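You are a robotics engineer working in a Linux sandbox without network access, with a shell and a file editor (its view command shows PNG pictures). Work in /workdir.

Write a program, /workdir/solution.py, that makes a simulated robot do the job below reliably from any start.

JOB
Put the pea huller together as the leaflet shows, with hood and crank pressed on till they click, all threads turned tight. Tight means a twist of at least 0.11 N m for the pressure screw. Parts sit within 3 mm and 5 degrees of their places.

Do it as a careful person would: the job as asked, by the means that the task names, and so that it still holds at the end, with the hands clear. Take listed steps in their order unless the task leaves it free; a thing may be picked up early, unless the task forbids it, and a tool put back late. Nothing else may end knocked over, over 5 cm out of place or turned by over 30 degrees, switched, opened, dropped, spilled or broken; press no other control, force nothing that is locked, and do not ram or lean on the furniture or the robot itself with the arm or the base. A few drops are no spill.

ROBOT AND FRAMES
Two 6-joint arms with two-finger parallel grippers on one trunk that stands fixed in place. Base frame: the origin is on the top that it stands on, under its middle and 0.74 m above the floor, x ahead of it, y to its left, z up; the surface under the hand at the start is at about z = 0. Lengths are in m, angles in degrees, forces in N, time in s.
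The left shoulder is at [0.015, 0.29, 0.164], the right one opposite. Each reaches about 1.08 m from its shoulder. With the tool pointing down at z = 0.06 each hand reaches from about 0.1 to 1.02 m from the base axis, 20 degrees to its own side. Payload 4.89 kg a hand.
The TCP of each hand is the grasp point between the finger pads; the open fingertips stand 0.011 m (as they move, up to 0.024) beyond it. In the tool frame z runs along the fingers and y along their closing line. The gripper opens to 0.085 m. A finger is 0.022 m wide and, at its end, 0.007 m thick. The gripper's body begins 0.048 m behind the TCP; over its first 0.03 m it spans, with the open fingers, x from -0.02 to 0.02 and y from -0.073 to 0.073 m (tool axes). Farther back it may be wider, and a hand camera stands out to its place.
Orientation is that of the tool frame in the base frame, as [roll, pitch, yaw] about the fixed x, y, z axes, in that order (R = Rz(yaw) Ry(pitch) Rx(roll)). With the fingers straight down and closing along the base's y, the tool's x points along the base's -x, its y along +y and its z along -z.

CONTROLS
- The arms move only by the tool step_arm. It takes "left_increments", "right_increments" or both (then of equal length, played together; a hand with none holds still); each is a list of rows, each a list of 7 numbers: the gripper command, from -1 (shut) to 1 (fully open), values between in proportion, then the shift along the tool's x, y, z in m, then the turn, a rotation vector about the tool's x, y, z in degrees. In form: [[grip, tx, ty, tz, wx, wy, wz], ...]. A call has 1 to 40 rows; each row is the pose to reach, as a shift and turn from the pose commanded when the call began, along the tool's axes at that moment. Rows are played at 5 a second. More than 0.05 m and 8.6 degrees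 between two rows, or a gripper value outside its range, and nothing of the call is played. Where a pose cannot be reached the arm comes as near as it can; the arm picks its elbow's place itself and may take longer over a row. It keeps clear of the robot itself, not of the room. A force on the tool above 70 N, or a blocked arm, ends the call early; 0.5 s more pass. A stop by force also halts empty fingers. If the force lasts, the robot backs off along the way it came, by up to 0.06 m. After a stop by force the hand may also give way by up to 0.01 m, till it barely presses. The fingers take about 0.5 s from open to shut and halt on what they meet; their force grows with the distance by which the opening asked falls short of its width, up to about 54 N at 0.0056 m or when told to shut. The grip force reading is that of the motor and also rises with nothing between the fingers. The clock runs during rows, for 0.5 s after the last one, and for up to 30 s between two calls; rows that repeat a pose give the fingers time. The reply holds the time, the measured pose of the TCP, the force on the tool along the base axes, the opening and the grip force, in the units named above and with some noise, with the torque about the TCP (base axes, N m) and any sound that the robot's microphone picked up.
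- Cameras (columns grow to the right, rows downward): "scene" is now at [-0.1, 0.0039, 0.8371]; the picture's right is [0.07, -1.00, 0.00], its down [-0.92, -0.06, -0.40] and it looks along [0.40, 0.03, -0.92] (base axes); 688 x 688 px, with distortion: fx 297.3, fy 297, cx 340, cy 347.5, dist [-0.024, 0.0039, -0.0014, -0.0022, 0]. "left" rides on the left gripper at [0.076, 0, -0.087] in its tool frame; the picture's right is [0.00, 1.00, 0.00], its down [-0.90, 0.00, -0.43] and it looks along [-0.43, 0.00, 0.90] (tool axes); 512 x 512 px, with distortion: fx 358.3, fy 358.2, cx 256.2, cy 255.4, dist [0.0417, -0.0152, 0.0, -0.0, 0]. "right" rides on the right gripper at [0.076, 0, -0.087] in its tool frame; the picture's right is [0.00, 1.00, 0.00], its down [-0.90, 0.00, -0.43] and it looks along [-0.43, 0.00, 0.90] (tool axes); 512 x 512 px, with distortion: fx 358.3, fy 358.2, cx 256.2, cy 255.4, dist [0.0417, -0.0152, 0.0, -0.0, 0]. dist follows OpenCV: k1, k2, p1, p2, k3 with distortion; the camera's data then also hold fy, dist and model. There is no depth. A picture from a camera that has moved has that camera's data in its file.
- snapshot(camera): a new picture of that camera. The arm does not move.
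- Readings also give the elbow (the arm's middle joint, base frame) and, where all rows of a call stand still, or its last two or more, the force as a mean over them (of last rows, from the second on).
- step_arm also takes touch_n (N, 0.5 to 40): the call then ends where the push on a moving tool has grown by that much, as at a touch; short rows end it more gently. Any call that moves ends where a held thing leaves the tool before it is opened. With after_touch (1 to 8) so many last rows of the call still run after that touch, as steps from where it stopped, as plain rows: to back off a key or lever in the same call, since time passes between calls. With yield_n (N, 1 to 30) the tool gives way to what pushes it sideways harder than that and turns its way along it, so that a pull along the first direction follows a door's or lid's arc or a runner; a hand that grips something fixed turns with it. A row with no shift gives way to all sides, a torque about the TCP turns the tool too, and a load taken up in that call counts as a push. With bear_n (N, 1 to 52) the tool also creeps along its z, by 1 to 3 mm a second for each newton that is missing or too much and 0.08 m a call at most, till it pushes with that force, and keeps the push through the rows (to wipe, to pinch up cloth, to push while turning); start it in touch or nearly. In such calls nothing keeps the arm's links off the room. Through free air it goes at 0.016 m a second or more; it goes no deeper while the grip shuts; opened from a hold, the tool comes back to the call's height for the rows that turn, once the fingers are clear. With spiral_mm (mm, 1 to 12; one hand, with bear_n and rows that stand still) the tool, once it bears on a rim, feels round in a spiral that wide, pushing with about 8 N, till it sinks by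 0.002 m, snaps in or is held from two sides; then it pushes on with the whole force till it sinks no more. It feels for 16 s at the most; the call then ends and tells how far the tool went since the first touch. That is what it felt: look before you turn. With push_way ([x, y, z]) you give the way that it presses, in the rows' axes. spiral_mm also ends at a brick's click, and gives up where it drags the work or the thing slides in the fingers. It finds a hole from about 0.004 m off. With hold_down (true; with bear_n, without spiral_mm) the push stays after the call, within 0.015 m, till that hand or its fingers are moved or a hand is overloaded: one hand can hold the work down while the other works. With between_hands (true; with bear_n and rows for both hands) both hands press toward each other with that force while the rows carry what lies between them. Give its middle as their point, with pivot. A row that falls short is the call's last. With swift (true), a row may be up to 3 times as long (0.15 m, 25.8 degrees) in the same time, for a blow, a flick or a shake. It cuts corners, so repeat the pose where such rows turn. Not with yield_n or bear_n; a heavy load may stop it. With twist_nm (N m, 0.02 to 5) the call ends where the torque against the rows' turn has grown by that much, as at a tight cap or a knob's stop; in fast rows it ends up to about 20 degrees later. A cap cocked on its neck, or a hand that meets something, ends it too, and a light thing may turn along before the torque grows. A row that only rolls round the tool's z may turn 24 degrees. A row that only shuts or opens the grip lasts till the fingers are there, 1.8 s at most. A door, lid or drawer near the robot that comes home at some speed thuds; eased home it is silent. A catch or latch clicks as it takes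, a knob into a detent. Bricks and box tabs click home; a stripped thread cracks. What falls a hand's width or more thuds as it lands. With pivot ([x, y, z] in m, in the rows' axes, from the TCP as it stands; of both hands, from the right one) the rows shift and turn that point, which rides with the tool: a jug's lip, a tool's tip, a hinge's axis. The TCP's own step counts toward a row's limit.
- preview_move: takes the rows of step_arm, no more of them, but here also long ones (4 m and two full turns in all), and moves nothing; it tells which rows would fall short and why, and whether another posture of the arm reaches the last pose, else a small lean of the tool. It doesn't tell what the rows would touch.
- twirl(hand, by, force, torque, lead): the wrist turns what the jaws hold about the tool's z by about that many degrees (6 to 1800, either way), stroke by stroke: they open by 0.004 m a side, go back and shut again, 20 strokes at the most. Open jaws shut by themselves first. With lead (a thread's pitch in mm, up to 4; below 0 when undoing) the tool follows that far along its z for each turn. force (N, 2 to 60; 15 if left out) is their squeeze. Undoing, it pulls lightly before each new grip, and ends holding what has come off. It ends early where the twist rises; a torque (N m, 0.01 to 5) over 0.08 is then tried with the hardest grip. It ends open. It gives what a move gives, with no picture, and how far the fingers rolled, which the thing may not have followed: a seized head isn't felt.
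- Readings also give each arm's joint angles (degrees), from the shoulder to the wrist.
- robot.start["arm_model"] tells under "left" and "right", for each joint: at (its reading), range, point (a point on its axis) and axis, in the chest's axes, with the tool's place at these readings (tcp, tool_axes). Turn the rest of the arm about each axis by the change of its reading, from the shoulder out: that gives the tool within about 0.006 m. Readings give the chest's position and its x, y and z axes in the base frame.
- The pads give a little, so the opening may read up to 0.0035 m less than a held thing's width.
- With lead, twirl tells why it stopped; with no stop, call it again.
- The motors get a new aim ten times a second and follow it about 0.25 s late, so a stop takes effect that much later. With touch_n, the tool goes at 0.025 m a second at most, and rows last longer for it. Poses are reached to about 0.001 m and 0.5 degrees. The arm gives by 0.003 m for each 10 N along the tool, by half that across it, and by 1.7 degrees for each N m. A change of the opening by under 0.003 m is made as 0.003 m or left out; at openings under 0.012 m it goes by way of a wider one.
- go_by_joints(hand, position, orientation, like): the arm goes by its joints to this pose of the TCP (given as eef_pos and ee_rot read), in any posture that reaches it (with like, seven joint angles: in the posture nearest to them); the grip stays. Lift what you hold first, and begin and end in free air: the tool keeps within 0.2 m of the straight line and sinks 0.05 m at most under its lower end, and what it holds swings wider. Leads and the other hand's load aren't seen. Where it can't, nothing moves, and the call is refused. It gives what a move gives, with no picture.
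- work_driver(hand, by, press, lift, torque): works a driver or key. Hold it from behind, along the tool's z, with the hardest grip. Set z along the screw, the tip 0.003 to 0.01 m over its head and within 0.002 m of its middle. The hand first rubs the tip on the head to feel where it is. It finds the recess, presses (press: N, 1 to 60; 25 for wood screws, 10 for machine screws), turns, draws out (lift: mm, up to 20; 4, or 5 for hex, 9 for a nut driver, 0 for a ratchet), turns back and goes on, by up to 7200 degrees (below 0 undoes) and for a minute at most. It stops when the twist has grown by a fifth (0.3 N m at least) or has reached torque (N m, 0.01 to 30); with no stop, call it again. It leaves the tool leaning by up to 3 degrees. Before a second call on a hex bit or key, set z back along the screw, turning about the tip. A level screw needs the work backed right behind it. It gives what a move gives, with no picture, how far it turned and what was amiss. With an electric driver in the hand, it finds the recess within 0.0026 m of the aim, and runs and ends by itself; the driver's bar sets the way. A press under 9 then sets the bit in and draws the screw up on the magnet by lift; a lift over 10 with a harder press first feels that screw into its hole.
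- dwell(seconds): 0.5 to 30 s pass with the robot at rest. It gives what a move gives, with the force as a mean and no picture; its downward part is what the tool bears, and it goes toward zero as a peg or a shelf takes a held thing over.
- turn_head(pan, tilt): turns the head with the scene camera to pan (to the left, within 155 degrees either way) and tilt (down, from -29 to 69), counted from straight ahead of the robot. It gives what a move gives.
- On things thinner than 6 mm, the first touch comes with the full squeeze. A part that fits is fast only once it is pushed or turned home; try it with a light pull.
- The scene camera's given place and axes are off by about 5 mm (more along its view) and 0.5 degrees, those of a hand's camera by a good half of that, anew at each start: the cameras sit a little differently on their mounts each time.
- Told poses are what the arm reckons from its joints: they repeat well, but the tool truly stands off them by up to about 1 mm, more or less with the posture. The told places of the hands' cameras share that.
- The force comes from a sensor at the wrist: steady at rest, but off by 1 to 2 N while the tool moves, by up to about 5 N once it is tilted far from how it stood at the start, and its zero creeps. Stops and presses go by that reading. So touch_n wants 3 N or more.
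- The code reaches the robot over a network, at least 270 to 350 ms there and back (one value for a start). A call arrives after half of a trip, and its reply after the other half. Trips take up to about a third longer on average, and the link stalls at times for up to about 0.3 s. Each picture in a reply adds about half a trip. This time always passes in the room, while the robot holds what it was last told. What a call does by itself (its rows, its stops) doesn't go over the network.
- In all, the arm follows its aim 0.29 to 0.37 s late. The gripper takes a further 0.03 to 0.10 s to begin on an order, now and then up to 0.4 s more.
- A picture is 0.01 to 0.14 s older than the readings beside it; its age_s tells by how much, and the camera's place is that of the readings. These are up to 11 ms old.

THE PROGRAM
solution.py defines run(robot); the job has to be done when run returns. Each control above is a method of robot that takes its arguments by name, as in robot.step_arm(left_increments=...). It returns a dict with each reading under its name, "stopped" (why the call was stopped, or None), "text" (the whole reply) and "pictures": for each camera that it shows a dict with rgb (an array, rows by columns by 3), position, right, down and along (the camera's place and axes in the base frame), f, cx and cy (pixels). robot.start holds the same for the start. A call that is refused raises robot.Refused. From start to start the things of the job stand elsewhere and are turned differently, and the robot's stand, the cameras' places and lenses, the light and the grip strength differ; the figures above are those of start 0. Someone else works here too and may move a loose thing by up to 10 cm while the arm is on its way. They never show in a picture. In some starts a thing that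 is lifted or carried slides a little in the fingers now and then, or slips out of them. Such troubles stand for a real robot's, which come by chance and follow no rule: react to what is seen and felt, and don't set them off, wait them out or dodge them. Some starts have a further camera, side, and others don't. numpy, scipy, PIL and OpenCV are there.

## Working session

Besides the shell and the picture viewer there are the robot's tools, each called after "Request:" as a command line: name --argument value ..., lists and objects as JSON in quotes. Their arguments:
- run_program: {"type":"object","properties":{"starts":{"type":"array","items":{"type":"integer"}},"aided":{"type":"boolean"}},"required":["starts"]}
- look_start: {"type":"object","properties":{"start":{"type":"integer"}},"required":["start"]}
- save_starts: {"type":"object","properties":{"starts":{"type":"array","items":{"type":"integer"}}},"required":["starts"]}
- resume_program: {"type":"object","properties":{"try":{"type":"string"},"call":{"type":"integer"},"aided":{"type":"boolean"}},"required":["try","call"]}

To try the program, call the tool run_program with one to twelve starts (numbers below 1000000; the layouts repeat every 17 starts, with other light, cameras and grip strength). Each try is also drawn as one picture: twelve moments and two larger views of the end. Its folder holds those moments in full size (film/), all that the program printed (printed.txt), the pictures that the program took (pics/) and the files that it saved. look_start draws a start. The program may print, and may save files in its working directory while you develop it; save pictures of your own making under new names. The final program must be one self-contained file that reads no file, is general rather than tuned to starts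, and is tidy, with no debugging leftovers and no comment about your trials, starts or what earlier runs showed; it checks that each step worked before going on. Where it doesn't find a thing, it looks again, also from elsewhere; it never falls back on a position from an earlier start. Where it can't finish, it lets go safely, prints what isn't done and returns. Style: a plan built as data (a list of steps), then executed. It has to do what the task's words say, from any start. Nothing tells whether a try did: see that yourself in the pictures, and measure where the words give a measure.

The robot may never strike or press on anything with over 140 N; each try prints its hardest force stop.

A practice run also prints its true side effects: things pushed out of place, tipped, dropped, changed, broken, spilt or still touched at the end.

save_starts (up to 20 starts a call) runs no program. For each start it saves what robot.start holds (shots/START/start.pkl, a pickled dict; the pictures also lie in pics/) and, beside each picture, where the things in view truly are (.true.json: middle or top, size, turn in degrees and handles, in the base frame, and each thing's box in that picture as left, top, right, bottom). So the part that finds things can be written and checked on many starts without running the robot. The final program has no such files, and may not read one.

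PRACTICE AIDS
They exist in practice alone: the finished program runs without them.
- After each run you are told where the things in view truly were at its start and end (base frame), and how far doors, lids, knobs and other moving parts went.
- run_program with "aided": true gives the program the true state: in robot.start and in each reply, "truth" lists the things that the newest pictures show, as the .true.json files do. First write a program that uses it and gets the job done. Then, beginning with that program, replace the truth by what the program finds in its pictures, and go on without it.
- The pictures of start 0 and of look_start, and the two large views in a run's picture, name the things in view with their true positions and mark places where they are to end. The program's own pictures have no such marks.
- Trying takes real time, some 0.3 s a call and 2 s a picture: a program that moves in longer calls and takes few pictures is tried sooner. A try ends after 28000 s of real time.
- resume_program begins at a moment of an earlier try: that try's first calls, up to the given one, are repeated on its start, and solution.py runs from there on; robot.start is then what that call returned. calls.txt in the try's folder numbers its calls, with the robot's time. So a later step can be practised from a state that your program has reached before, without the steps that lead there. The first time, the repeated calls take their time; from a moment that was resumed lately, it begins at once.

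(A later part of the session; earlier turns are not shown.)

View /workdir/tmp/m0.jpg

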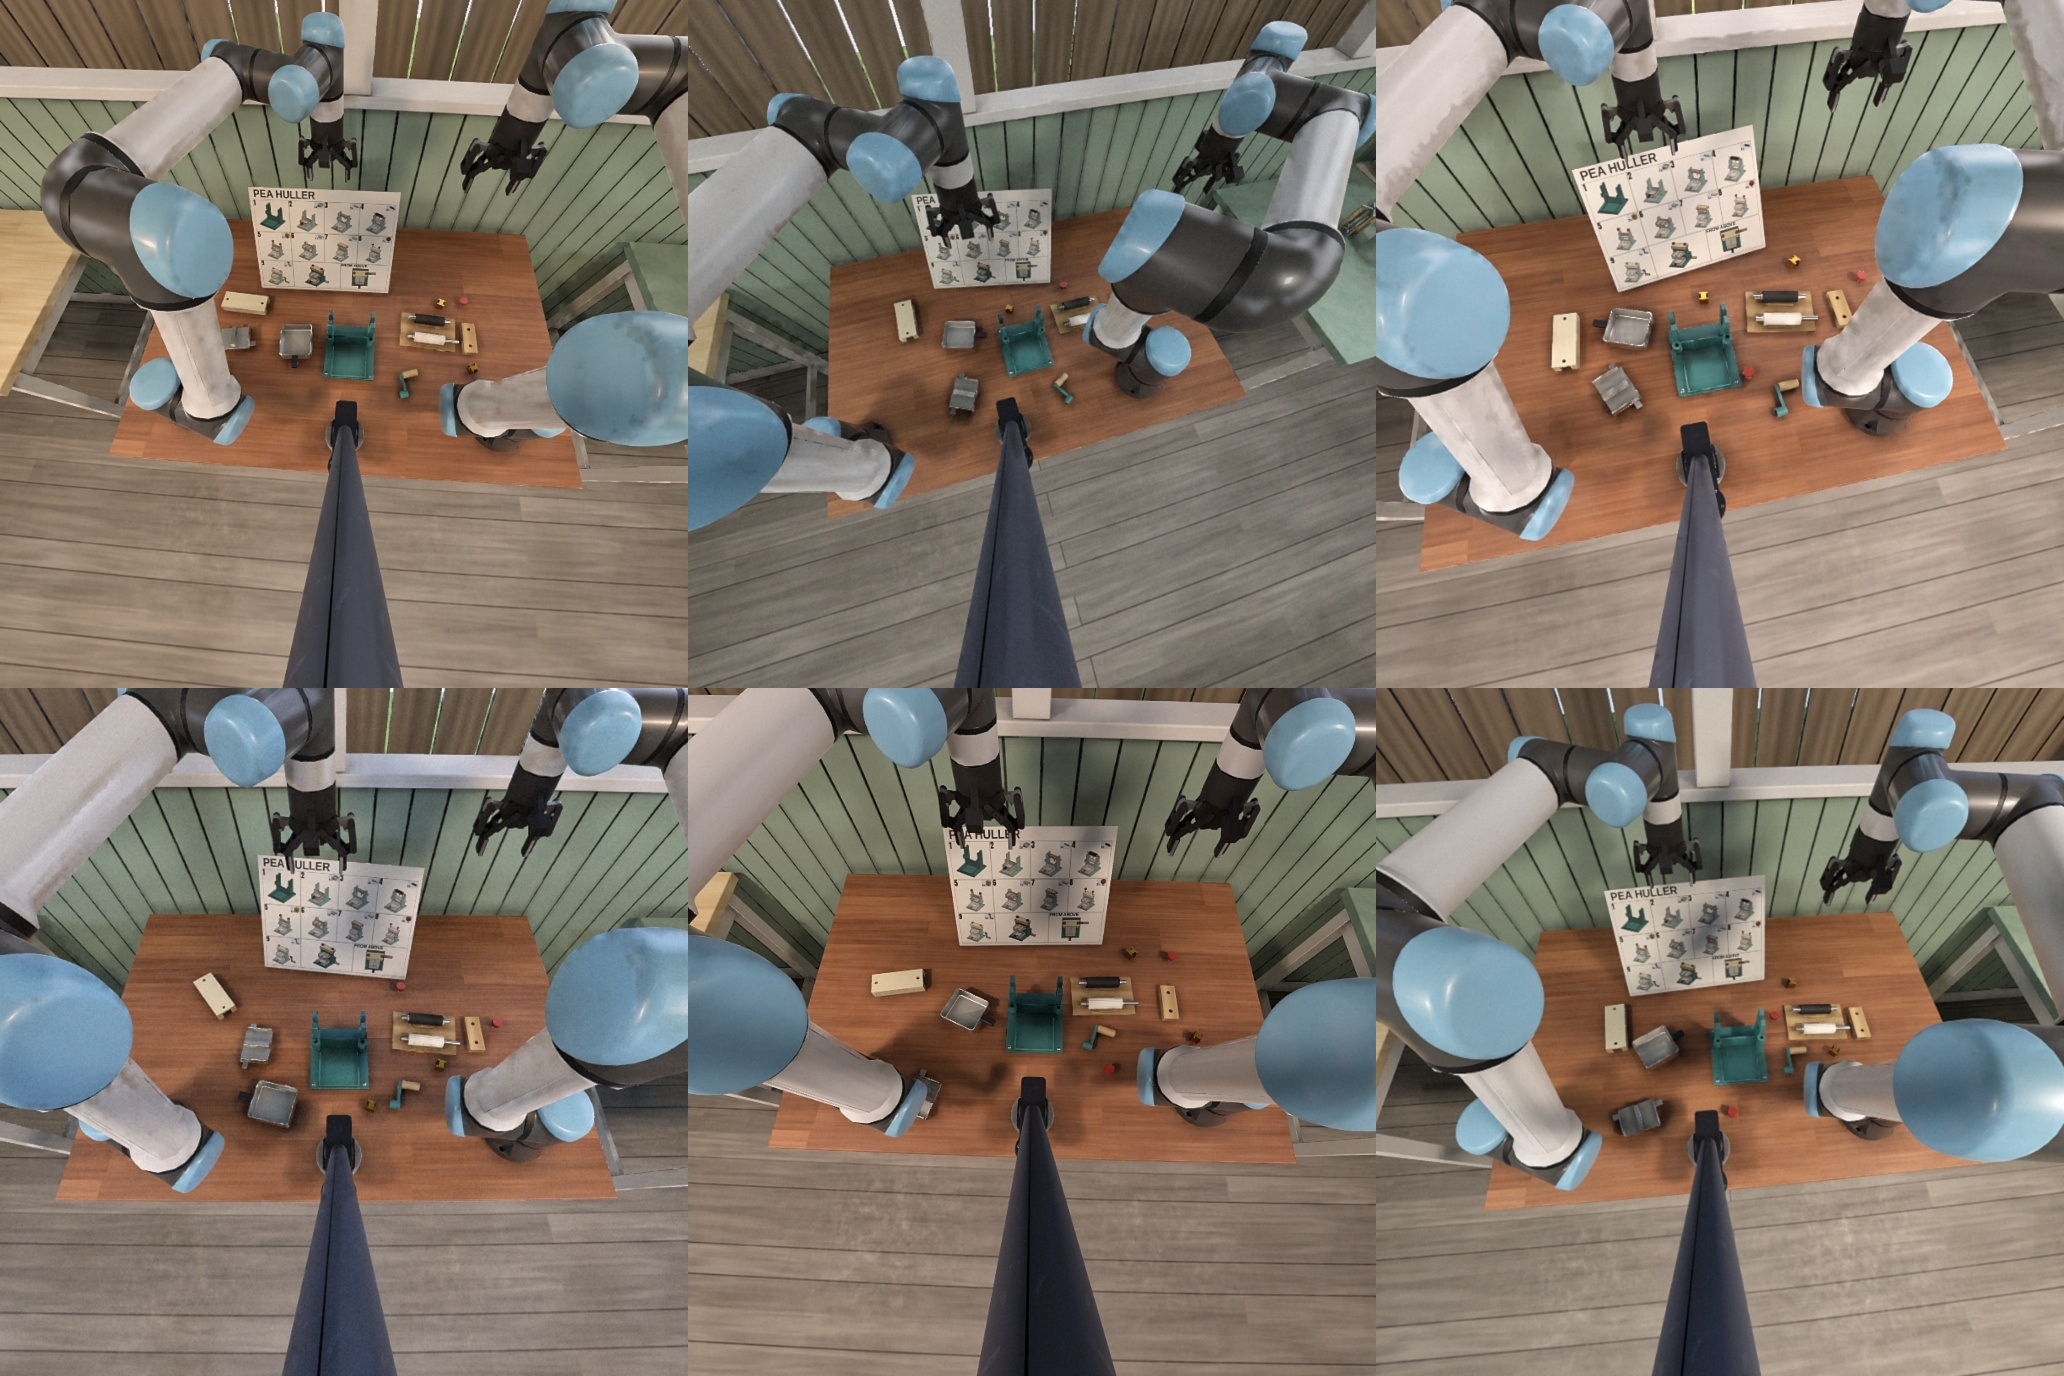

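```bash
cd /workdir; mkdir -p dev; cat > dev/lib0.py <<'EOF'
import numpy as np, cv2, pickle, time
from scipy.spatial.transform import Rotation as Rot
np.set_printoptions(precision=4, suppress=True, linewidth=160)

def rz(d): return Rot.from_euler('z', d, degrees=True).as_matrix()
def ry(d): return Rot.from_euler('y', d, degrees=True).as_matrix()
def rx(d): return Rot.from_euler('x', d, degrees=True).as_matrix()
DOWN = np.diag([-1.0, 1.0, -1.0])
CAM_P = np.array([0.076, 0, -0.087])
CAM_R = np.array([[0, 1, 0], [-0.9018, 0, -0.4321], [-0.4321, 0, 0.9018]]).T

class Bot:
    def __init__(s, robot):
        s.r = robot; s.last = robot.start; s.n = 0
        s.grip = {h: min(1.0, s.last[h + '_gripper_width'] / 0.0425 - 1) for h in ('left', 'right')}
        for h in s.grip:
            if s.last[h + '_gripper_force'] > 5: s.grip[h] = -1.0
    def pose(s, h):
        return np.array(s.last[h + '_eef_pos']), Rot.from_euler('xyz', s.last[h + '_ee_rot'], degrees=True).as_matrix()
    def rows(s, h, p, R, g, step=0.04, ang=8.0):
        p0, R0 = s.pose(h)
        d = R0.T @ (np.asarray(p) - p0); w = Rot.from_matrix(R0.T @ R).as_rotvec(degrees=True)
        n = max(1, int(np.ceil(max(np.linalg.norm(d) / step, np.linalg.norm(w) / ang))))
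        return [[g, *(d * k / n), *(w * k / n)] for k in range(1, n + 1)]
    def move(s, h, p=None, R=None, g=None, step=0.04, ang=8.0, hold=1, **kw):
        p0, R0 = s.pose(h)
        p = p0 if p is None else p; R = R0 if R is None else R
        if g is not None: s.grip[h] = g
        rows = s.rows(h, p, R, s.grip[h], step, ang)
        rows += [rows[-1]] * hold
        rows = [[float(v) for v in r] for r in rows[:40]]
        s.last = s.r.step_arm(**{h + '_increments': rows}, **kw)
        p1, R1 = s.pose(h)
        print(h, 'at', p1, s.last[h + '_ee_rot'], 'err', np.round((p1 - p) * 1000, 1), round(float(np.degrees(Rot.from_matrix(R1.T @ R).magnitude())), 2), 'F', s.last[h + '_wrist_force'], 'M', s.last[h+'_moment'], 'w', s.last[h + '_gripper_width'], s.last[h + '_gripper_force'], 'q', s.last[h+'_joint angles'], 'stop', s.last['stopped'], list(s.last.get('pictures', {})))
        return s.last
    def snap(s, cam, name):
        r = s.r.snapshot(camera=cam)
        pic = r['pictures'][cam]
        pickle.dump({'pic': pic, 'truth': r.get('truth'), 'read': {k: v for k, v in r.items() if k not in ('pictures',)}}, open(name + '.pkl', 'wb'))
        cv2.imwrite(name + '.png', pic['rgb'][:, :, ::-1])
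        return r

def look_pose(target, R, dist, uv=(0, -0.25)):
    """tool position such that target appears at normalised uv at that depth"""
    c = np.array([uv[0], uv[1], 1.0]) * dist
    return np.asarray(target) - R @ (CAM_P + CAM_R @ c)
EOF
cat > dev/e1.py <<'EOF'
def run(robot):
    b = Bot(robot)
    print(robot.start.keys()); print(robot.start.get('truth'))
    b.move('left', [0.35, 0.1, 0.35], DOWN)
    print(b.last['text'])
    R = ry(-25) @ DOWN
    k = 0
    for (x, z) in ((0.60, 0.19), (0.55, 0.12), (0.50, 0.05)):
        for y in (0.245, 0.145, 0.045, -0.055):
            p = look_pose([x, y, z], R, 0.19, (0, -0.25))
            b.move('left', p, R)
            r = b.snap('left', f'leaf{k:02d}'); k += 1
    print(r['text'])
    b.move('left', [0.35, 0.1, 0.35], DOWN)
EOF
cat dev/lib0.py dev/e1.py > solution.py
python3 - <<'EOF'
import sys; sys.path.insert(0,'dev')
from lib0 import *
R = ry(-25) @ DOWN
print(R)
for (x, z) in ((0.60, 0.19), (0.55, 0.12), (0.50, 0.05)):
    print(look_pose([x, 0, z], R, 0.19, (0, -0.25)))
import json
for f in ['shots/0/pics/000_left.true.json']: print(open(f).read())
# leaflet plane from corners in scene
c=json.load(open('start0/pics/000_scene.json'))
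for uv,z in (((262,292),0.0),((388,293),0),((249,187),0.265),((401,191),0.265)):
    d=np.array(c['along'])+np.array(c['right'])*(uv[0]-c['cx'])/c['f']+np.array(c['down'])*(uv[1]-c['cy'])/c['f']
    p=np.array(c['position']); print(p+d*(z-p[2])/d[2])
EOF
```

```text
[[-0.9063  0.      0.4226]
 [ 0.      1.      0.    ]
 [-0.4226  0.     -0.9063]]
[0.589  0.     0.3006]
[0.539  0.     0.2306]
[0.489  0.     0.1606]
{"time_s": 0.0, "things": [{"name": "pea pan", "centre": [0.246, 0.16, 0.018], "size": [0.092, 0.138, 0.036], "yaw": -86.0, "tilt": 0, "foot_top_z": [0.0, 0.036]}, {"name": "white drive roller", "centre": [0.299, -0.25, 0.023], "size": [0.03, 0.03, 0.156], "yaw": 70.0, "tilt": 90, "foot_top_z": [0.008, 0.038]}, {"name": "black rubber roller", "centre": [0.364, -0.243, 0.023], "size": [0.03, 0.03, 0.132], "yaw": 11.0, "tilt": 90, "foot_top_z": [0.008, 0.038]}, {"name": "bearing block", "centre": [0.213, -0.363, 0.015], "size": [0.021, 0.022, 0.03], "yaw": 111.0, "tilt": 0, "foot_top_z": [0.0, 0.03]}, {"name": "bearing block", "centre": [0.428, -0.282, 0.015], "size": [0.021, 0.022, 0.03], "yaw": -21.0, "tilt": 0, "foot_top_z": [0.0, 0.03]}, {"name": "feed chute", "centre": [0.262, 0.349, 0.019], "size": [0.128, 0.071, 0.038], "yaw": 98.0, "tilt": 0, "foot_top_z": [0.0, 0.038]}, {"name": "huller hood", "centre": [0.392, 0.342, 0.013], "size": [0.14, 0.056, 0.026], "yaw": 86.0, "tilt": 0, "foot_top_z": [0.0, 0.026]}, {"name": "pressure screw", "centre": [0.441, -0.356, 0.014], "size": [0.026, 0.026, 0.028], "yaw": 170.0, "tilt": 0, "foot_top_z": [0.0, 0.028]}, {"name": "huller crank", "centre": [0.159, -0.176, 0.01], "size": [0.075, 0.02, 0.072], "yaw": 15.0, "tilt": 90, "foot_top_z": [0.0, 0.02]}, {"name": "huller leaflet", "centre": [0.56, 0.096, 0.133], "size":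 [0.42, 0.193, 0.265], "yaw": -89.0, "tilt": 0, "foot_top_z": [0.0, 0.265], "box": [-4, -5, 517, 288]}, {"name": "roller rest", "centre": [0.332, -0.24, 0.007], "size": [0.17, 0.116, 0.013], "yaw": -94.0, "tilt": 0, "foot_top_z": [0.0, 0.013]}, {"name": "screw holder", "centre": [0.315, -0.365, 0.009], "size": [0.1, 0.04, 0.017], "yaw": 0.0, "tilt": 0, "foot_top_z": [0.0, 0.017]}]}
[0.445  0.3009 0.    ]
[ 0.4689 -0.1186  0.    ]
[0.6073 0.3002 0.265 ]
[ 0.6193 -0.1142  0.265 ]
```

Request:
run_program --starts '[0]' --aided true

```text
start 0: the program ran to its end; ended at 35 s after 26 calls; force stops 0; side effects: none; picture: runs/002_start0/film.png
truly, at the start (base frame, m): pea pan middle [0.246, 0.16, 0.018], turned -86.0 degrees; white drive roller middle [0.299, -0.25, 0.023], turned 70.0 degrees; black rubber roller middle [0.364, -0.243, 0.023], turned 11.0 degrees; bearing block middle [0.213, -0.363, 0.015], turned 111.0 degrees; bearing block middle [0.428, -0.282, 0.015], turned -21.0 degrees; feed chute middle [0.262, 0.349, 0.019], turned 98.0 degrees; huller hood middle [0.392, 0.342, 0.013], turned 86.0 degrees; pressure screw middle [0.441, -0.356, 0.014], turned 170.0 degrees; huller crank middle [0.159, -0.176, 0.01], turned 15.0 degrees; huller leaflet middle [0.56, 0.096, 0.133], turned -89.0 degrees; roller rest middle [0.332, -0.24, 0.007], turned -94.0 degrees; screw holder middle [0.315, -0.365, 0.009], turned 0.0 degrees
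truly, at the end (base frame, m): pea pan middle [0.246, 0.16, 0.018], turned -86.0 degrees; white drive roller middle [0.299, -0.25, 0.023], turned 70.0 degrees; black rubber roller middle [0.364, -0.243, 0.023], turned 11.0 degrees; bearing block middle [0.213, -0.363, 0.015], turned 111.0 degrees; bearing block middle [0.428, -0.282, 0.015], turned -21.0 degrees; feed chute middle [0.262, 0.349, 0.019], turned 98.0 degrees; huller hood middle [0.392, 0.342, 0.013], turned 86.0 degrees; pressure screw middle [0.441, -0.356, 0.014], turned 170.0 degrees; huller crank middle [0.159, -0.176, 0.01], turned 15.0 degrees; huller leaflet middle [0.56, 0.096, 0.133], turned -89.0 degrees; roller rest middle [0.332, -0.24, 0.007], turned -94.0 degrees; screw holder middle [0.315, -0.365, 0.009], turned 0.0 degrees
.2452 0.2995] [-179.9, 24.8, 179.9] err [ 0.4  0.2 -1.1] 0.26 F [-0.5, 0.3, -1.0] M [-0.02, -0.11, -0.01] w 0.0851 0.2 q [5.3, -3.4, 0.0, 109.8, 131.1, 92.1, 4.7] stop None []
left at [0.5887 0.1444 0.3009] [179.9, 25.2, -179.6] err [-0.3 -0.6  0.3] 0.49 F [0.5, 0.7, -0.5] M [-0.07, 0.08, -0.04] w 0.0851 0.0 q [17.7, 2.9, 0.0, 103.3, 130.3, 97.7, 16.5] stop None []
left at [0.5887 0.0448 0.3005] [179.9, 25.2, 179.8] err [-0.3 -0.2 -0.1] 0.27 F [0.3, 0.9, -0.9] M [-0.09, 0.02, -0.06] w 0.0851 0.1 q [27.7, 10.8, 0.0, 94.0, 127.5, 101.4, 25.3] stop None []
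left at [ 0.5884 -0.0548  0.301 ] [-180.0, 24.7, 179.9] err [-0.6  0.2  0.4] 0.32 F [-0.1, 1.0, -0.4] M [-0.12, 0.0, -0.06] w 0.0851 0.1 q [35.9, 20.1, 0.0, 81.2, 121.8, 104.2, 33.2] stop None []
left at [0.5398 0.245  0.2303] [180.0, 24.8, 179.8] err [ 0.8  0.  -0.3] 0.28 F [0.3, -0.2, -0.7] M [0.05, 0.01, 0.01] w 0.0851 0.1 q [6.0, -6.2, 0.0, 123.2, 141.7, 92.4, 5.3] stop None []
left at [0.539  0.145  0.2305] [-179.8, 25.2, -179.8] err [ 0.   0.  -0.1] 0.29 F [-0.5, 1.1, -0.6] M [-0.12, -0.05, -0.06] w 0.0851 0.0 q [19.4, 0.8, 0.0, 116.5, 141.3, 98.0, 17.8] stop None []
left at [0.5388 0.045  0.2307] [-179.9, 25.1, -179.8] err [-0.2  0.   0.1] 0.21 F [0.0, 1.5, -0.5] M [-0.17, 0.02, -0.08] w 0.0851 0.1 q [30.3, 9.3, 0.0, 106.6, 137.9, 102.3, 28.1] stop None []
left at [ 0.5388 -0.0549  0.2299] [179.9, 25.0, 179.7] err [-0.2  0.1 -0.7] 0.27 F [0.4, 1.1, -1.0] M [-0.12, 0.02, -0.06] w 0.0851 0.1 q [38.8, 18.6, 0.0, 94.1, 132.8, 105.3, 35.8] stop None []
left at [0.4885 0.2451 0.1612] [179.9, 25.2, -180.0] err [-0.5  0.1  0.6] 0.22 F [0.0, 0.3, -0.6] M [0.0, -0.02, -0.01] w 0.0851 0.0 q [7.1, -6.7, 0.0, 136.0, 154.2, 93.1, 6.4] stop None []
left at [0.4888 0.1447 0.1603] [179.9, 24.6, -179.9] err [-0.2 -0.3 -0.3] 0.43 F [0.3, 1.4, -0.8] M [-0.17, 0.03, -0.08] w 0.0851 0.1 q [21.9, 1.5, 0.0, 127.7, 152.1, 99.1, 20.1] stop None []
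left at [0.4888 0.0452 0.1609] [-179.7, 25.2, -179.7] err [-0.2  0.2  0.3] 0.38 F [0.0, 0.7, -0.8] M [-0.07, -0.01, -0.04] w 0.0851 0.1 q [33.3, 10.0, 0.0, 117.6, 149.1, 103.3, 31.0] stop None []
left at [ 0.4891 -0.0547  0.1606] [179.8, 25.1, 179.6] err [0.1 0.3 0. ] 0.38 F [-0.2, 0.8, -0.5] M [-0.08, -0.02, -0.04] w 0.0851 0.1 q [42.1, 19.3, 0.0, 104.6, 143.0, 106.5, 38.9] stop None []
taken
left at [0.3498 0.0998 0.3504] [-179.9, 0.0, -179.7] err [-0.2 -0.2  0.4] 0.32 F [0.2, 0.1, -0.5] M [-0.01, 0.03, -0.01] w 0.0851 0.0 q [29.7, -11.0, 0.0, 99.4, 88.3, 89.9, 30.1] stop None []
```

```bash
cd /workdir; ls runs/002_start0 runs/002_start0/*/; head -c 3000 runs/002_start0/printed.txt; cat runs/002_start0/calls.txt | cut -c1-200 | head
```

```text
runs/002_start0:
calls.txt
film
film.png
leaf00.pkl
leaf00.png
leaf01.pkl
leaf01.png
leaf02.pkl
leaf02.png
leaf03.pkl
leaf03.png
leaf04.pkl
leaf04.png
leaf05.pkl
leaf05.png
leaf06.pkl
leaf06.png
leaf07.pkl
leaf07.png
leaf08.pkl
leaf08.png
leaf09.pkl
leaf09.png
leaf10.pkl
leaf10.png
leaf11.pkl
leaf11.png
pics
printed.txt
solution.py

runs/002_start0/film/:
00_0s.png
01_5s.png
02_5s.png
03_12s.png
04_12s.png
05_17s.png
06_17s.png
07_25s.png
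08_25s.png
09_32s.png
10_32s.png
11_35s.png

runs/002_start0/pics/:
000_left.json
000_left.png
000_right.json
000_right.png
000_scene.json
000_scene.png
004_left.json
004_left.png
006_left.json
006_left.png
008_left.json
008_left.png
011_left.json
011_left.png
013_left.json
013_left.png
016_left.json
016_left.png
018_left.json
018_left.png
020_left.json
020_left.png
023_left.json
023_left.png
025_left.json
025_left.png
027_left.json
027_left.png
030_left.json
030_left.png
dict_keys(['stopped', 'text', 'clock', 'left_eef_pos', 'left_ee_rot', 'left_wrist_force', 'left_moment', 'left_gripper_width', 'left_gripper_force', 'left_joint angles', 'left_elbow', 'right_eef_pos', 'right_ee_rot', 'right_wrist_force', 'right_moment', 'right_gripper_width', 'right_gripper_force', 'right_joint angles', 'right_elbow', 'chest position', 'chest axes', 'head pan, tilt', 'truth', 'pictures', 'arm_model'])
[{'name': 'pea pan', 'centre': [0.246, 0.16, 0.018], 'size': [0.092, 0.138, 0.036], 'yaw': -86.0, 'tilt': 0, 'foot_top_z': [0.0, 0.036]}, {'name': 'white drive roller', 'centre': [0.299, -0.25, 0.023], 'size': [0.03, 0.03, 0.156], 'yaw': 70.0, 'tilt': 90, 'foot_top_z': [0.008, 0.038]}, {'name': 'black rubber roller', 'centre': [0.364, -0.243, 0.023], 'size': [0.03, 0.03, 0.132], 'yaw': 11.0, 'tilt': 90, 'foot_top_z': [0.008, 0.038]}, {'name': 'bearing block', 'centre': [0.213, -0.363, 0.015], 'size': [0.021, 0.022, 0.03], 'yaw': 111.0, 'tilt': 0, 'foot_top_z': [0.0, 0.03]}, {'name': 'bearing block', 'centre': [0.428, -0.282, 0.015], 'size': [0.021, 0.022, 0.03], 'yaw': -21.0, 'tilt': 0, 'foot_top_z': [0.0, 0.03]}, {'name': 'feed chute', 'centre': [0.262, 0.349, 0.019], 'size': [0.128, 0.071, 0.038], 'yaw': 98.0, 'tilt': 0, 'foot_top_z': [0.0, 0.038]}, {'name': 'huller hood', 'centre': [0.392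, 0.342, 0.013], 'size': [0.14, 0.056, 0.026], 'yaw': 86.0, 'tilt': 0, 'foot_top_z': [0.0, 0.026]}, {'name': 'pressure screw', 'centre': [0.441, -0.356, 0.014], 'size': [0.026, 0.026, 0.028], 'yaw': 170.0, 'tilt': 0, 'foot_top_z': [0.0, 0.028]}, {'name': 'huller crank', 'centre': [0.159, -0.176, 0.01], 'size': [0.075, 0.02, 0.072], 'yaw': 15.0, 'tilt': 90, 'foot_top_z': [0.0, 0.02]}, {'name': 'huller leaflet', 'centre': [0.56, 0.096, 0.133], 'size': [0.42, 0.193, 0.265], 'yaw': -89.0, 'tilt': 0, 'foot_top_z': [0.0, 0.265]}, {'name': 'roller rest', 'centre': [0.332, -0.24, 0.007], 'size': [0.17, 0.116, 0.013], 'yaw': -94.0, 'tilt': 0, 'foot_top_z': [0.0, 0.013]}, {'name': 'screw holder', 'centre': [0.315, -0.365, 0.009], 'size': [0.1, 0.04, 0.017], 'yaw': 0.0, 'tilt': 0, 'foot_top_z': [0.0, 0.017]}]
left at [0.3496 0.1001 0.35  ] [180.0, 0.1, -180.0] err [-0.4  0.1  0. ] 0.1 F [0.5, 0.1, -0.3] M [0.0, 0.07, 0.0] w 0.0851 0.3 q [29.7, -11.1, 0.0, 99.5, 88.5, 90.0, 29.7] stop None []
clock: 2.5
left_eef_pos: [0.3496, 0.1001, 0.35]
left_ee_rot: [180.0, 0.1, -180.0]
left_wrist_force: [0.5, 0.1, -0.3]
left_moment: [0.0, 0.07, 0.0]
left_gripper_width: 0.0851
left_gripper_force: 0.3
left_joint angles: [29.7, -11.1, 0.0, 99.5, 88.5, 90.0, 29.7]
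left_elbow: [-0.0151, 0.4551, 0.581]
right_eef_pos: [0.489, -0.2767, 0.3933]
right_ee_rot: [-179.9, 0.0, 180.0]
right_wrist_force: [0.0, 0.2, 0.0]
right_moment: [-0.02, 0.01, 0.0]
right_gripper_width: 0.0851
right_gripper_force: 0.0
right_joint angles: [1.3, -7.7, 0.0, 90.3, 82.7, 90.1, 1.3]
right_elbow: [0.0029, -0.4141, 0.5851]
left joints allow a turn about the tool's z of: [200.0, -140.0]
chest position: [0.0001 2.5 s step_arm
2 5.3 s step_arm
3 5.6 s snapshot
4 7.5 s step_arm
5 7.8 s snapshot
6 9.7 s step_arm
7 10.0 s snapshot
8 11.9 s step_arm
9 12.2 s snapshot
10 15.1 s step_arm
```

```bash
cd /workdir; python3 - <<'EOF'
import cv2, numpy as np
ims=[cv2.imread(f'runs/002_start0/leaf{k:02d}.png')[::-1,::-1] for k in range(12)]
ims=[i[130:] for i in ims]
cv2.imwrite('tmp/leaf.jpg',np.vstack([np.hstack(ims[r*4:r*4+4]) for r in range(3)]),[1,92])
EOF
```

```text
(no output)
```

View /workdir/tmp/leaf.jpg

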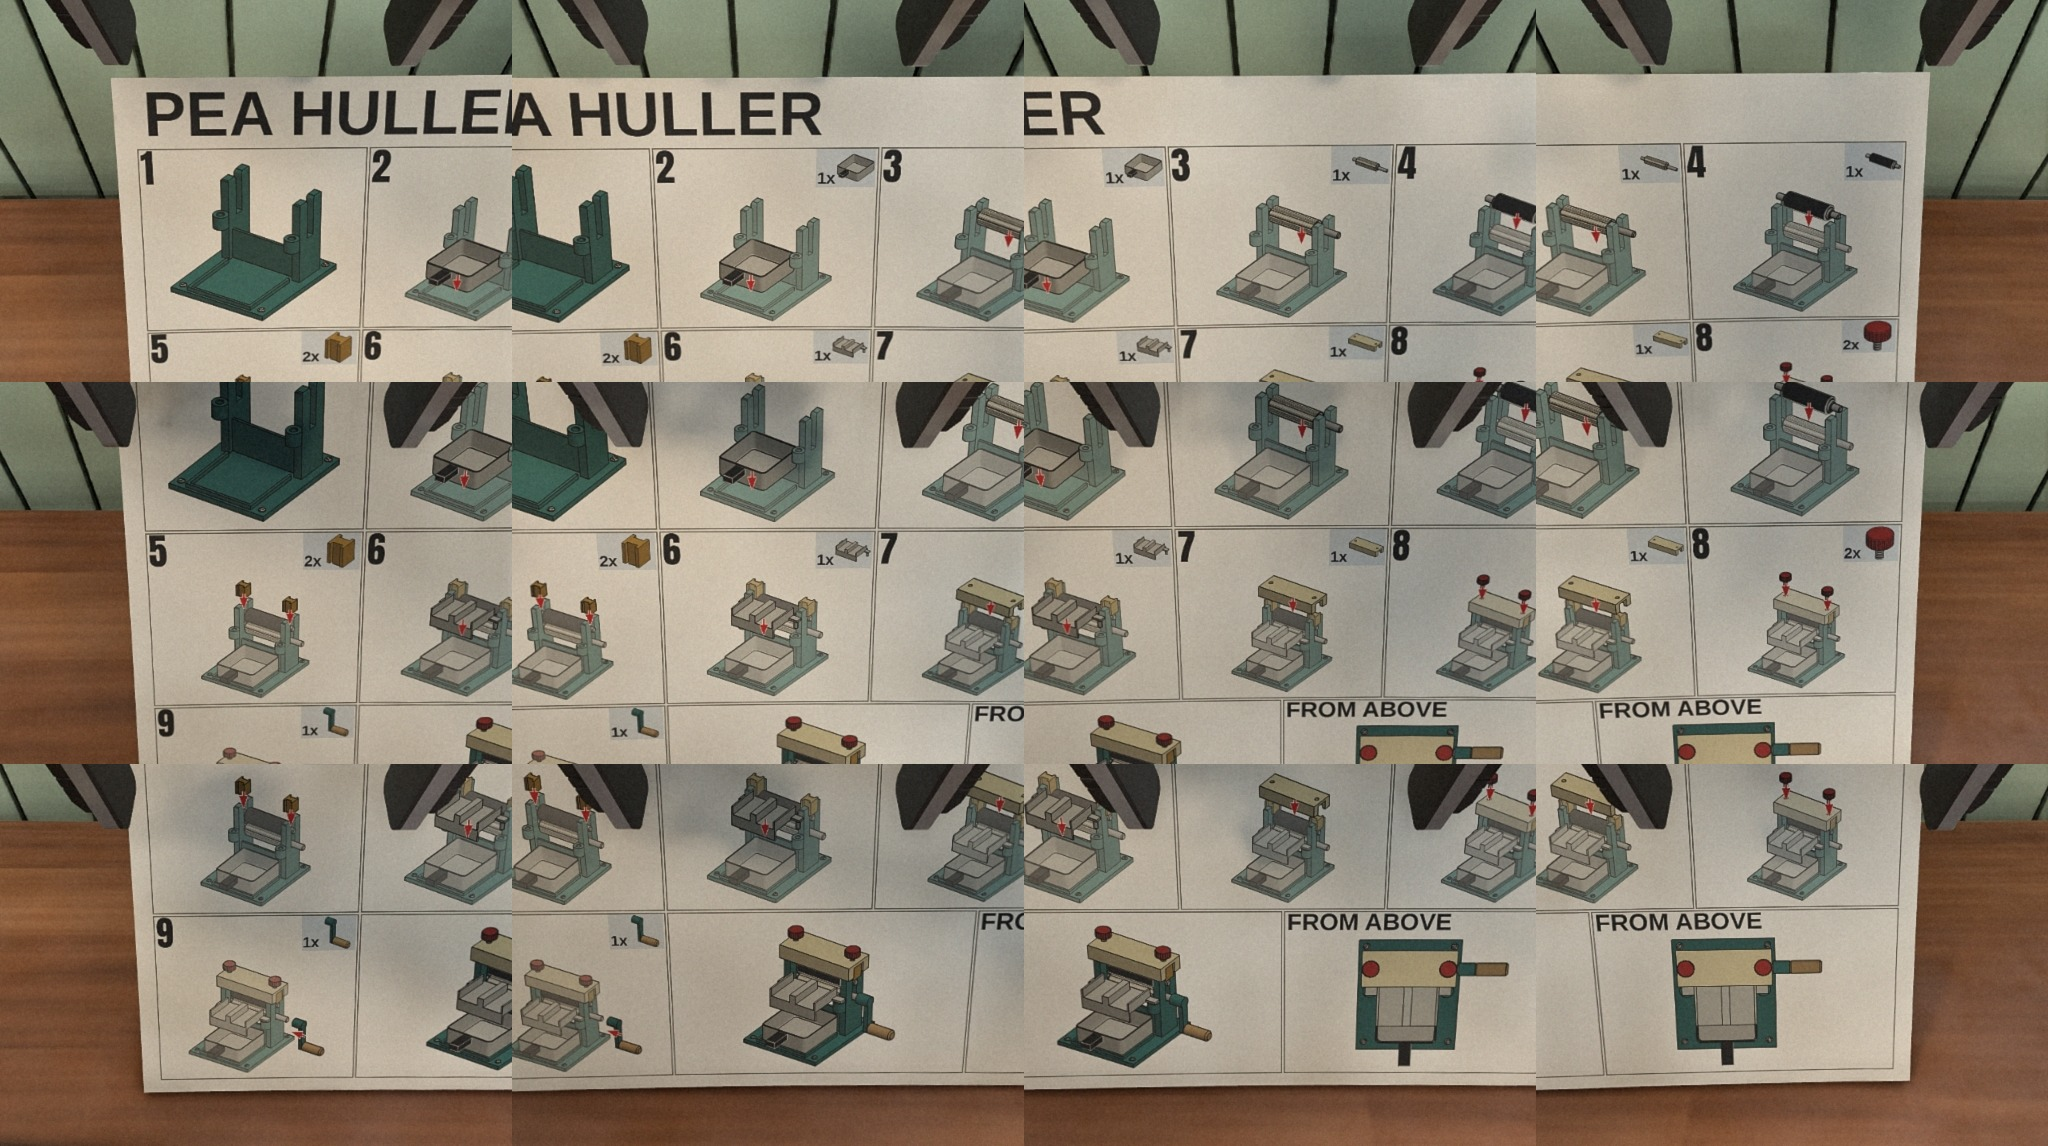

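```bash
cd /workdir; python3 - <<'EOF'
import cv2, numpy as np
im=cv2.imread('tmp/leaf.jpg')
ims=[cv2.imread(f'runs/002_start0/leaf{k:02d}.png')[::-1,::-1][130:] for k in range(12)]
im=np.vstack([np.hstack(ims[r*4:r*4+4]) for r in range(3)])
def crop(x,y,s=190): return cv2.resize(np.clip(im[y:y+s,x:x+s+30]*1.4,0,255).astype(np.uint8),None,fx=3,fy=3,interpolation=cv2.INTER_CUBIC)
cv2.imwrite('tmp/leaf2.jpg',np.vstack([np.hstack([crop(145,145),crop(148,525),crop(660,525)]),np.hstack([crop(1175,520),crop(150,900),crop(720,900)])]),[1,92])
EOF
cat > dev/e2.py <<'EOF'
def orbit(b, h, name, c, views, uv=(0, -0.2)):
    for k, (yaw, pitch, dist) in enumerate(views):
        R = rz(yaw) @ ry(pitch) @ DOWN
        p = look_pose(c, R, dist, uv)
        b.move(h, p, R)
        b.snap(h, f'{name}{k:02d}')

def run(robot):
    b = Bot(robot)
    b.move('left', [0.35, 0.25, 0.30], DOWN)
    T = {t['name']: np.array(t['centre']) for t in robot.start['truth']}
    V = [(0, 14, 0.2), (0, -20, 0.22), (90, -20, 0.22), (-90, -20, 0.22)]
    orbit(b, 'left', 'pan', T['pea pan'], V[:3])
    b.move('left', [0.3, 0.25, 0.25], DOWN)
    orbit(b, 'left', 'chute', T['feed chute'], [(0, 14, 0.17), (0, -25, 0.2), (-60, -25, 0.2), (-100, -35, 0.22), (60, -25, 0.2)])
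    b.move('left', [0.33, 0.3, 0.25], DOWN)
    orbit(b, 'left', 'hood', T['huller hood'], [(0, 14, 0.17), (0, -25, 0.2), (-60, -25, 0.2), (-100, -35, 0.22)])
    b.move('left', [0.33, 0.3, 0.3], DOWN)
    b.move('right', [0.33, -0.2, 0.3], DOWN)
    orbit(b, 'right', 'frame', [0.24, -0.01, 0.06], [(0, 14, 0.26), (0, 0, 0.27), (45, -15, 0.27), (90, -15, 0.27), (90, -45, 0.27), (90, 14, 0.25)])
    b.move('right', [0.3, -0.2, 0.3], DOWN)
    orbit(b, 'right', 'crank', T['huller crank'], [(0, 14, 0.15), (0, -10, 0.17), (-60, -25, 0.19), (-90, -35, 0.2)])
    b.move('right', [0.3, -0.25, 0.25], DOWN)
    orbit(b, 'right', 'roll', [0.33, -0.25, 0.02], [(0, 14, 0.19), (0, -25, 0.2), (60, -25, 0.2), (90, -40, 0.22)])
    b.move('right', [0.3, -0.3, 0.25], DOWN)
    orbit(b, 'right', 'small', [0.435, -0.32, 0.015], [(0, 14, 0.14), (0, -25, 0.17), (45, -35, 0.18), (90, -40, 0.2)])
    b.move('right', [0.3, -0.3, 0.25], DOWN)
    orbit(b, 'right', 'holder', T['screw holder'], [(0, 14, 0.15), (45, -25, 0.18)])
    b.move('right', [0.35, -0.3, 0.3], DOWN)
EOF
cat dev/lib0.py dev/e2.py > solution.py
python3 - <<'EOF'
import sys; sys.path.insert(0,'dev')
from lib0 import *
for v in [(0, 14, 0.14), (0, -25, 0.17), (45, -35, 0.18), (90, -40, 0.2),(90,-45,0.27),(0,-25,0.2),(0,-10,0.17)]:
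    R=rz(v[0])@ry(v[1])@DOWN; p=look_pose([0,0,0],R,v[2],(0,-0.2)); print(v,p,p+R@CAM_P)
EOF
```

```text
(0, 14, 0.14) [0.052 0.    0.04 ] [-0.0007  0.      0.1428]
(0, -25, 0.17) [-0.0041  0.      0.0874] [-0.1098  0.      0.1342]
(45, -35, 0.18) [-0.0191 -0.0191  0.092 ] [-0.0984 -0.0984  0.1197]
(90, -40, 0.2) [-0.     -0.0515  0.1012] [-0.     -0.1656  0.119 ]
(90, -45, 0.27) [-0.     -0.1215  0.1328] [-0.     -0.2367  0.1406]
(0, -25, 0.2) [-0.0235  0.      0.1111] [-0.1292  0.      0.1578]
(0, -10, 0.17) [0.0186 0.     0.0855] [-0.0713  0.      0.158 ]
```

View /workdir/tmp/leaf2.jpg

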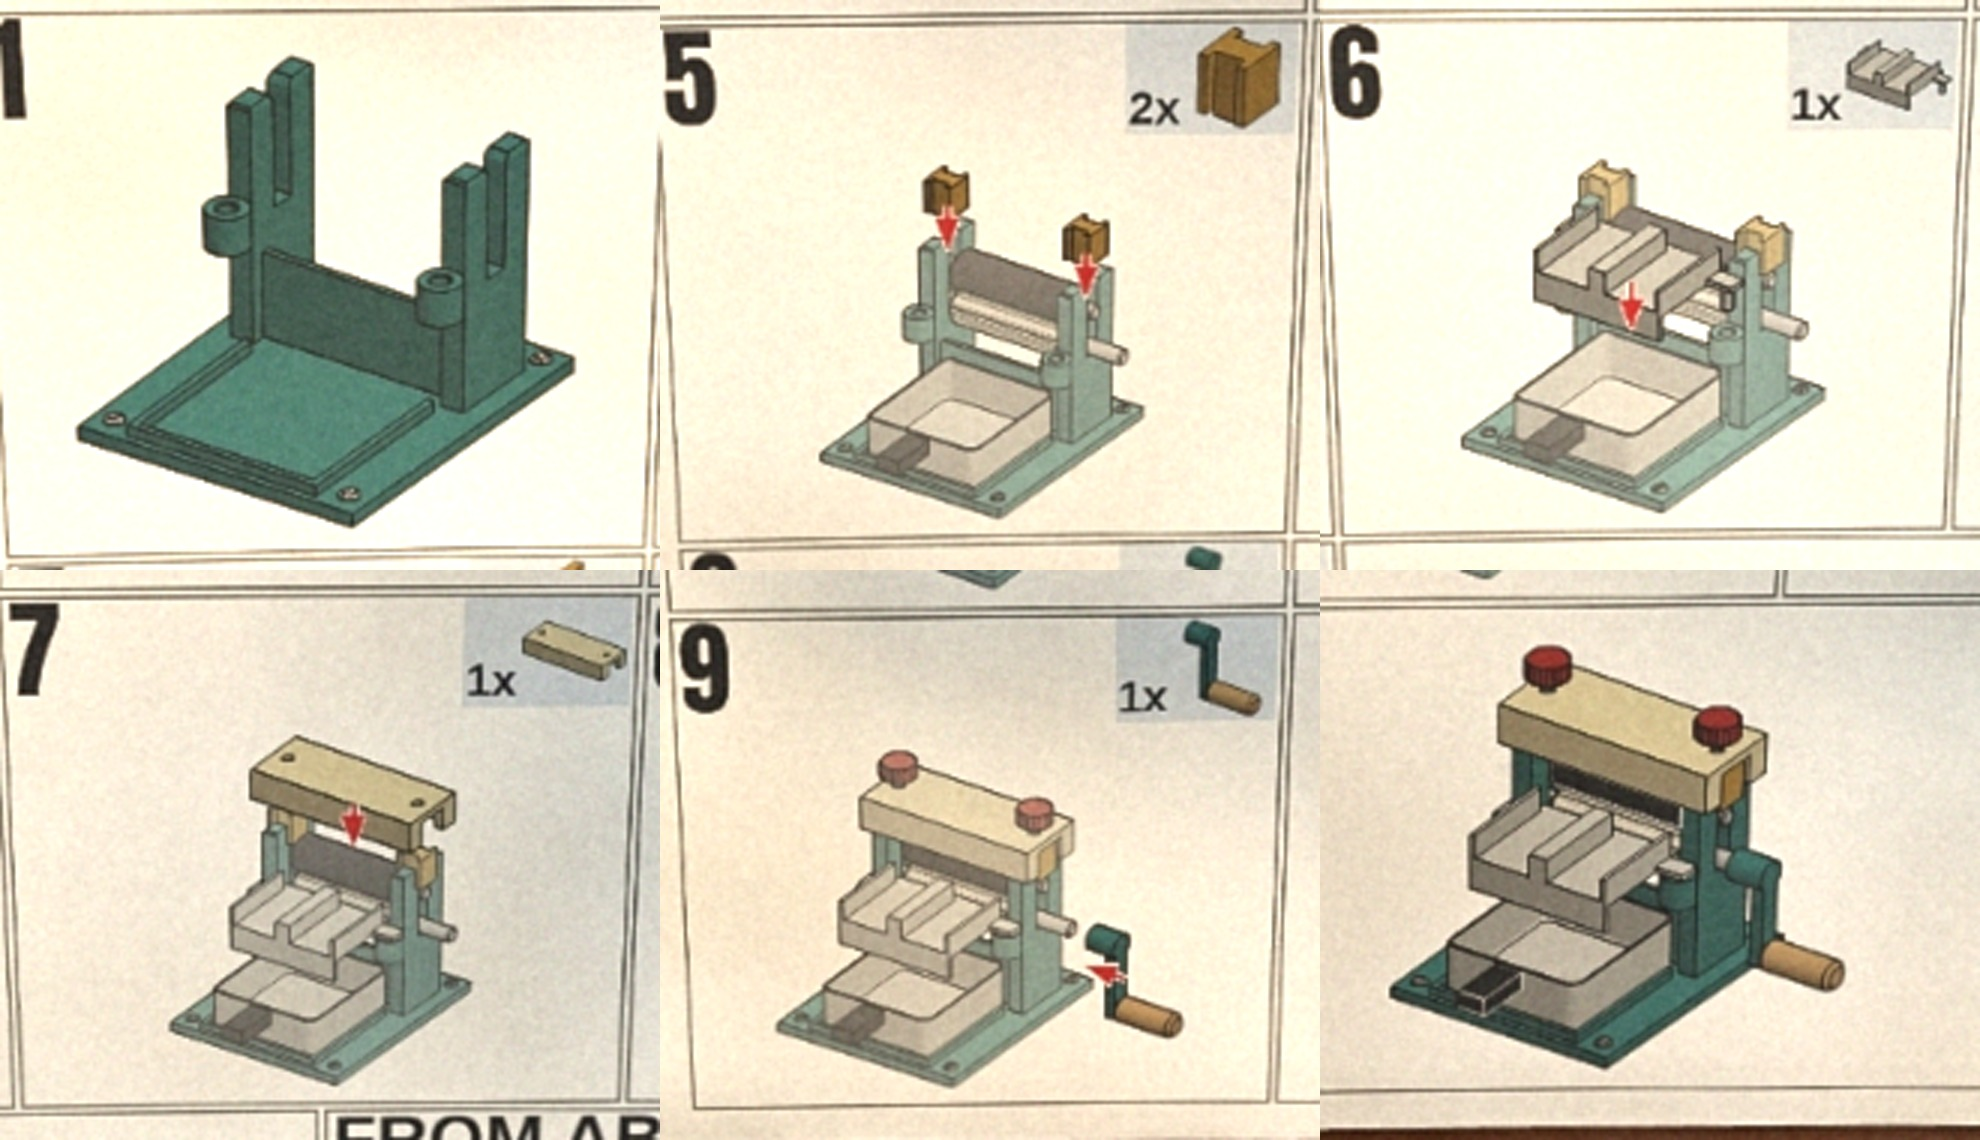

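Request:
run_program --starts '[0]' --aided true

```text
start 0: the program ran to its end; ended at 117 s after 74 calls; force stops 0; side effects: none; picture: runs/003_start0/film.png
truly, at the start (base frame, m): pea pan middle [0.246, 0.16, 0.018], turned -86.0 degrees; white drive roller middle [0.299, -0.25, 0.023], turned 70.0 degrees; black rubber roller middle [0.364, -0.243, 0.023], turned 11.0 degrees; bearing block middle [0.213, -0.363, 0.015], turned 111.0 degrees; bearing block middle [0.428, -0.282, 0.015], turned -21.0 degrees; feed chute middle [0.262, 0.349, 0.019], turned 98.0 degrees; huller hood middle [0.392, 0.342, 0.013], turned 86.0 degrees; pressure screw middle [0.441, -0.356, 0.014], turned 170.0 degrees; huller crank middle [0.159, -0.176, 0.01], turned 15.0 degrees; huller leaflet middle [0.56, 0.096, 0.133], turned -89.0 degrees; roller rest middle [0.332, -0.24, 0.007], turned -94.0 degrees; screw holder middle [0.315, -0.365, 0.009], turned 0.0 degrees
truly, at the end (base frame, m): pea pan middle [0.246, 0.16, 0.018], turned -86.0 degrees; white drive roller middle [0.299, -0.25, 0.023], turned 70.0 degrees; black rubber roller middle [0.364, -0.243, 0.023], turned 11.0 degrees; bearing block middle [0.213, -0.363, 0.015], turned 111.0 degrees; bearing block middle [0.428, -0.282, 0.015], turned -21.0 degrees; feed chute middle [0.262, 0.349, 0.019], turned 98.0 degrees; huller hood middle [0.392, 0.342, 0.013], turned 86.0 degrees; pressure screw middle [0.081, -0.276, 0.014], turned -21.0 degrees; pressure screw middle [0.441, -0.356, 0.014], turned 170.0 degrees; huller crank middle [0.159, -0.176, 0.01], turned 15.0 degrees; screw holder middle [0.315, -0.365, 0.009], turned 0.0 degrees; roller rest middle [0.332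, -0.24, 0.007], turned -94.0 degrees; huller leaflet middle [0.56, 0.096, 0.133], turned -89.0 degrees
.6  0.1 -0.6] 0.22 F [1.0, -0.1, -0.8] M [0.0, 0.17, 0.02] w 0.0851 0.2 q [5.3, -3.8, 0.0, 127.7, 109.9, 88.6, 5.0] stop None []
right at [ 0.3063 -0.2501  0.132 ] [179.8, 25.1, 179.8] err [-0.2 -0.1  0.9] 0.24 F [-1.6, -0.6, 0.9] M [0.09, -0.15, 0.01] w 0.0851 0.1 q [12.6, -36.7, 0.0, 156.5, 144.5, 95.2, 11.6] stop None []
right at [ 0.3181 -0.2702  0.1307] [-179.9, 24.8, -120.1] err [-0.1  0.2 -0.4] 0.26 F [-2.2, 0.8, -0.4] M [-0.08, -0.29, -0.18] w 0.0851 0.0 q [-21.6, -45.8, 0.0, 153.2, 111.4, 65.5, -80.6] stop None []
right at [ 0.3303 -0.3179  0.1332] [179.9, 39.9, -90.1] err [0.3 0.1 0. ] 0.13 F [-2.7, 1.9, -2.5] M [0.01, -0.29, -0.33] w 0.0851 0.1 q [-40.2, -27.9, 0.0, 144.1, 87.8, 60.7, -137.8] stop None []
right at [ 0.2998 -0.2998  0.2502] [180.0, 0.1, -179.9] err [-0.2  0.2  0.2] 0.14 F [0.7, 0.5, 0.1] M [-0.07, 0.11, -0.01] w 0.0851 0.0 q [-3.3, -37.7, 0.0, 128.9, 91.3, 90.0, -3.4] stop None []
right at [ 0.4863 -0.3196  0.0538] [179.9, -14.1, -179.8] err [-0.7  0.4 -1.2] 0.22 F [1.7, 0.3, -0.6] M [-0.06, 0.25, 0.03] w 0.0851 0.1 q [-4.0, 12.5, 0.0, 120.2, 118.6, 91.0, -4.1] stop None []
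right at [ 0.4311 -0.3204  0.103 ] [179.9, 24.9, 179.9] err [ 0.2 -0.4  0.6] 0.15 F [-0.9, -0.8, 0.7] M [0.11, -0.05, 0.03] w 0.0851 0.3 q [-7.5, -12.4, 0.0, 151.9, 164.2, 86.8, -6.7] stop None []
right at [ 0.4165 -0.3382  0.1076] [-179.8, 34.9, -135.0] err [0.6 0.9 0.6] 0.22 F [-2.9, 0.5, -0.7] M [0.0, -0.35, -0.25] w 0.0851 0.1 q [-34.7, -23.9, 0.0, 155.3, 138.7, 55.7, -77.4] stop None []
right at [ 0.4344 -0.3721  0.1155] [-179.9, 40.2, -90.0] err [-0.6 -0.6 -0.7] 0.22 F [-2.8, 1.6, -2.3] M [0.02, -0.3, -0.35] w 0.0851 0.1 q [-36.3, -4.3, 0.0, 132.6, 101.8, 58.6, -133.9] stop None []
right at [ 0.3005 -0.3003  0.2505] [-179.7, 0.0, -180.0] err [ 0.5 -0.3  0.5] 0.3 F [-0.2, 0.0, 0.0] M [0.0, -0.03, 0.0] w 0.0851 0.1 q [-3.2, -37.5, 0.0, 128.8, 91.3, 90.3, -3.2] stop None []
right at [ 0.3664 -0.3637  0.058 ] [179.9, -14.1, -180.0] err [-0.5  1.3 -1.2] 0.14 F [0.8, 0.2, 0.0] M [-0.05, 0.1, 0.04] w 0.0851 0.0 q [-12.6, -4.9, 0.0, 138.6, 119.9, 92.9, -12.2] stop None []
right at [ 0.3162 -0.3713  0.0982] [178.1, 19.8, -142.0] err [ 8.7  1.2 -6.1] 8.33 F [-1.3, 0.3, -0.1] M [-0.03, -0.17, -0.09] w 0.0851 0.1 q [-45.2, -51.9, 0.0, 156.9, 105.4, 70.1, -83.5] stop None []
right at [ 0.3499 -0.3001  0.2997] [-179.8, -0.1, -179.7] err [-0.1 -0.1 -0.3] 0.37 F [0.1, 0.1, 0.0] M [-0.02, 0.02, 0.0] w 0.0851 0.1 q [-2.7, -29.2, 0.0, 118.2, 88.9, 90.2, -3.0] stop None []
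```

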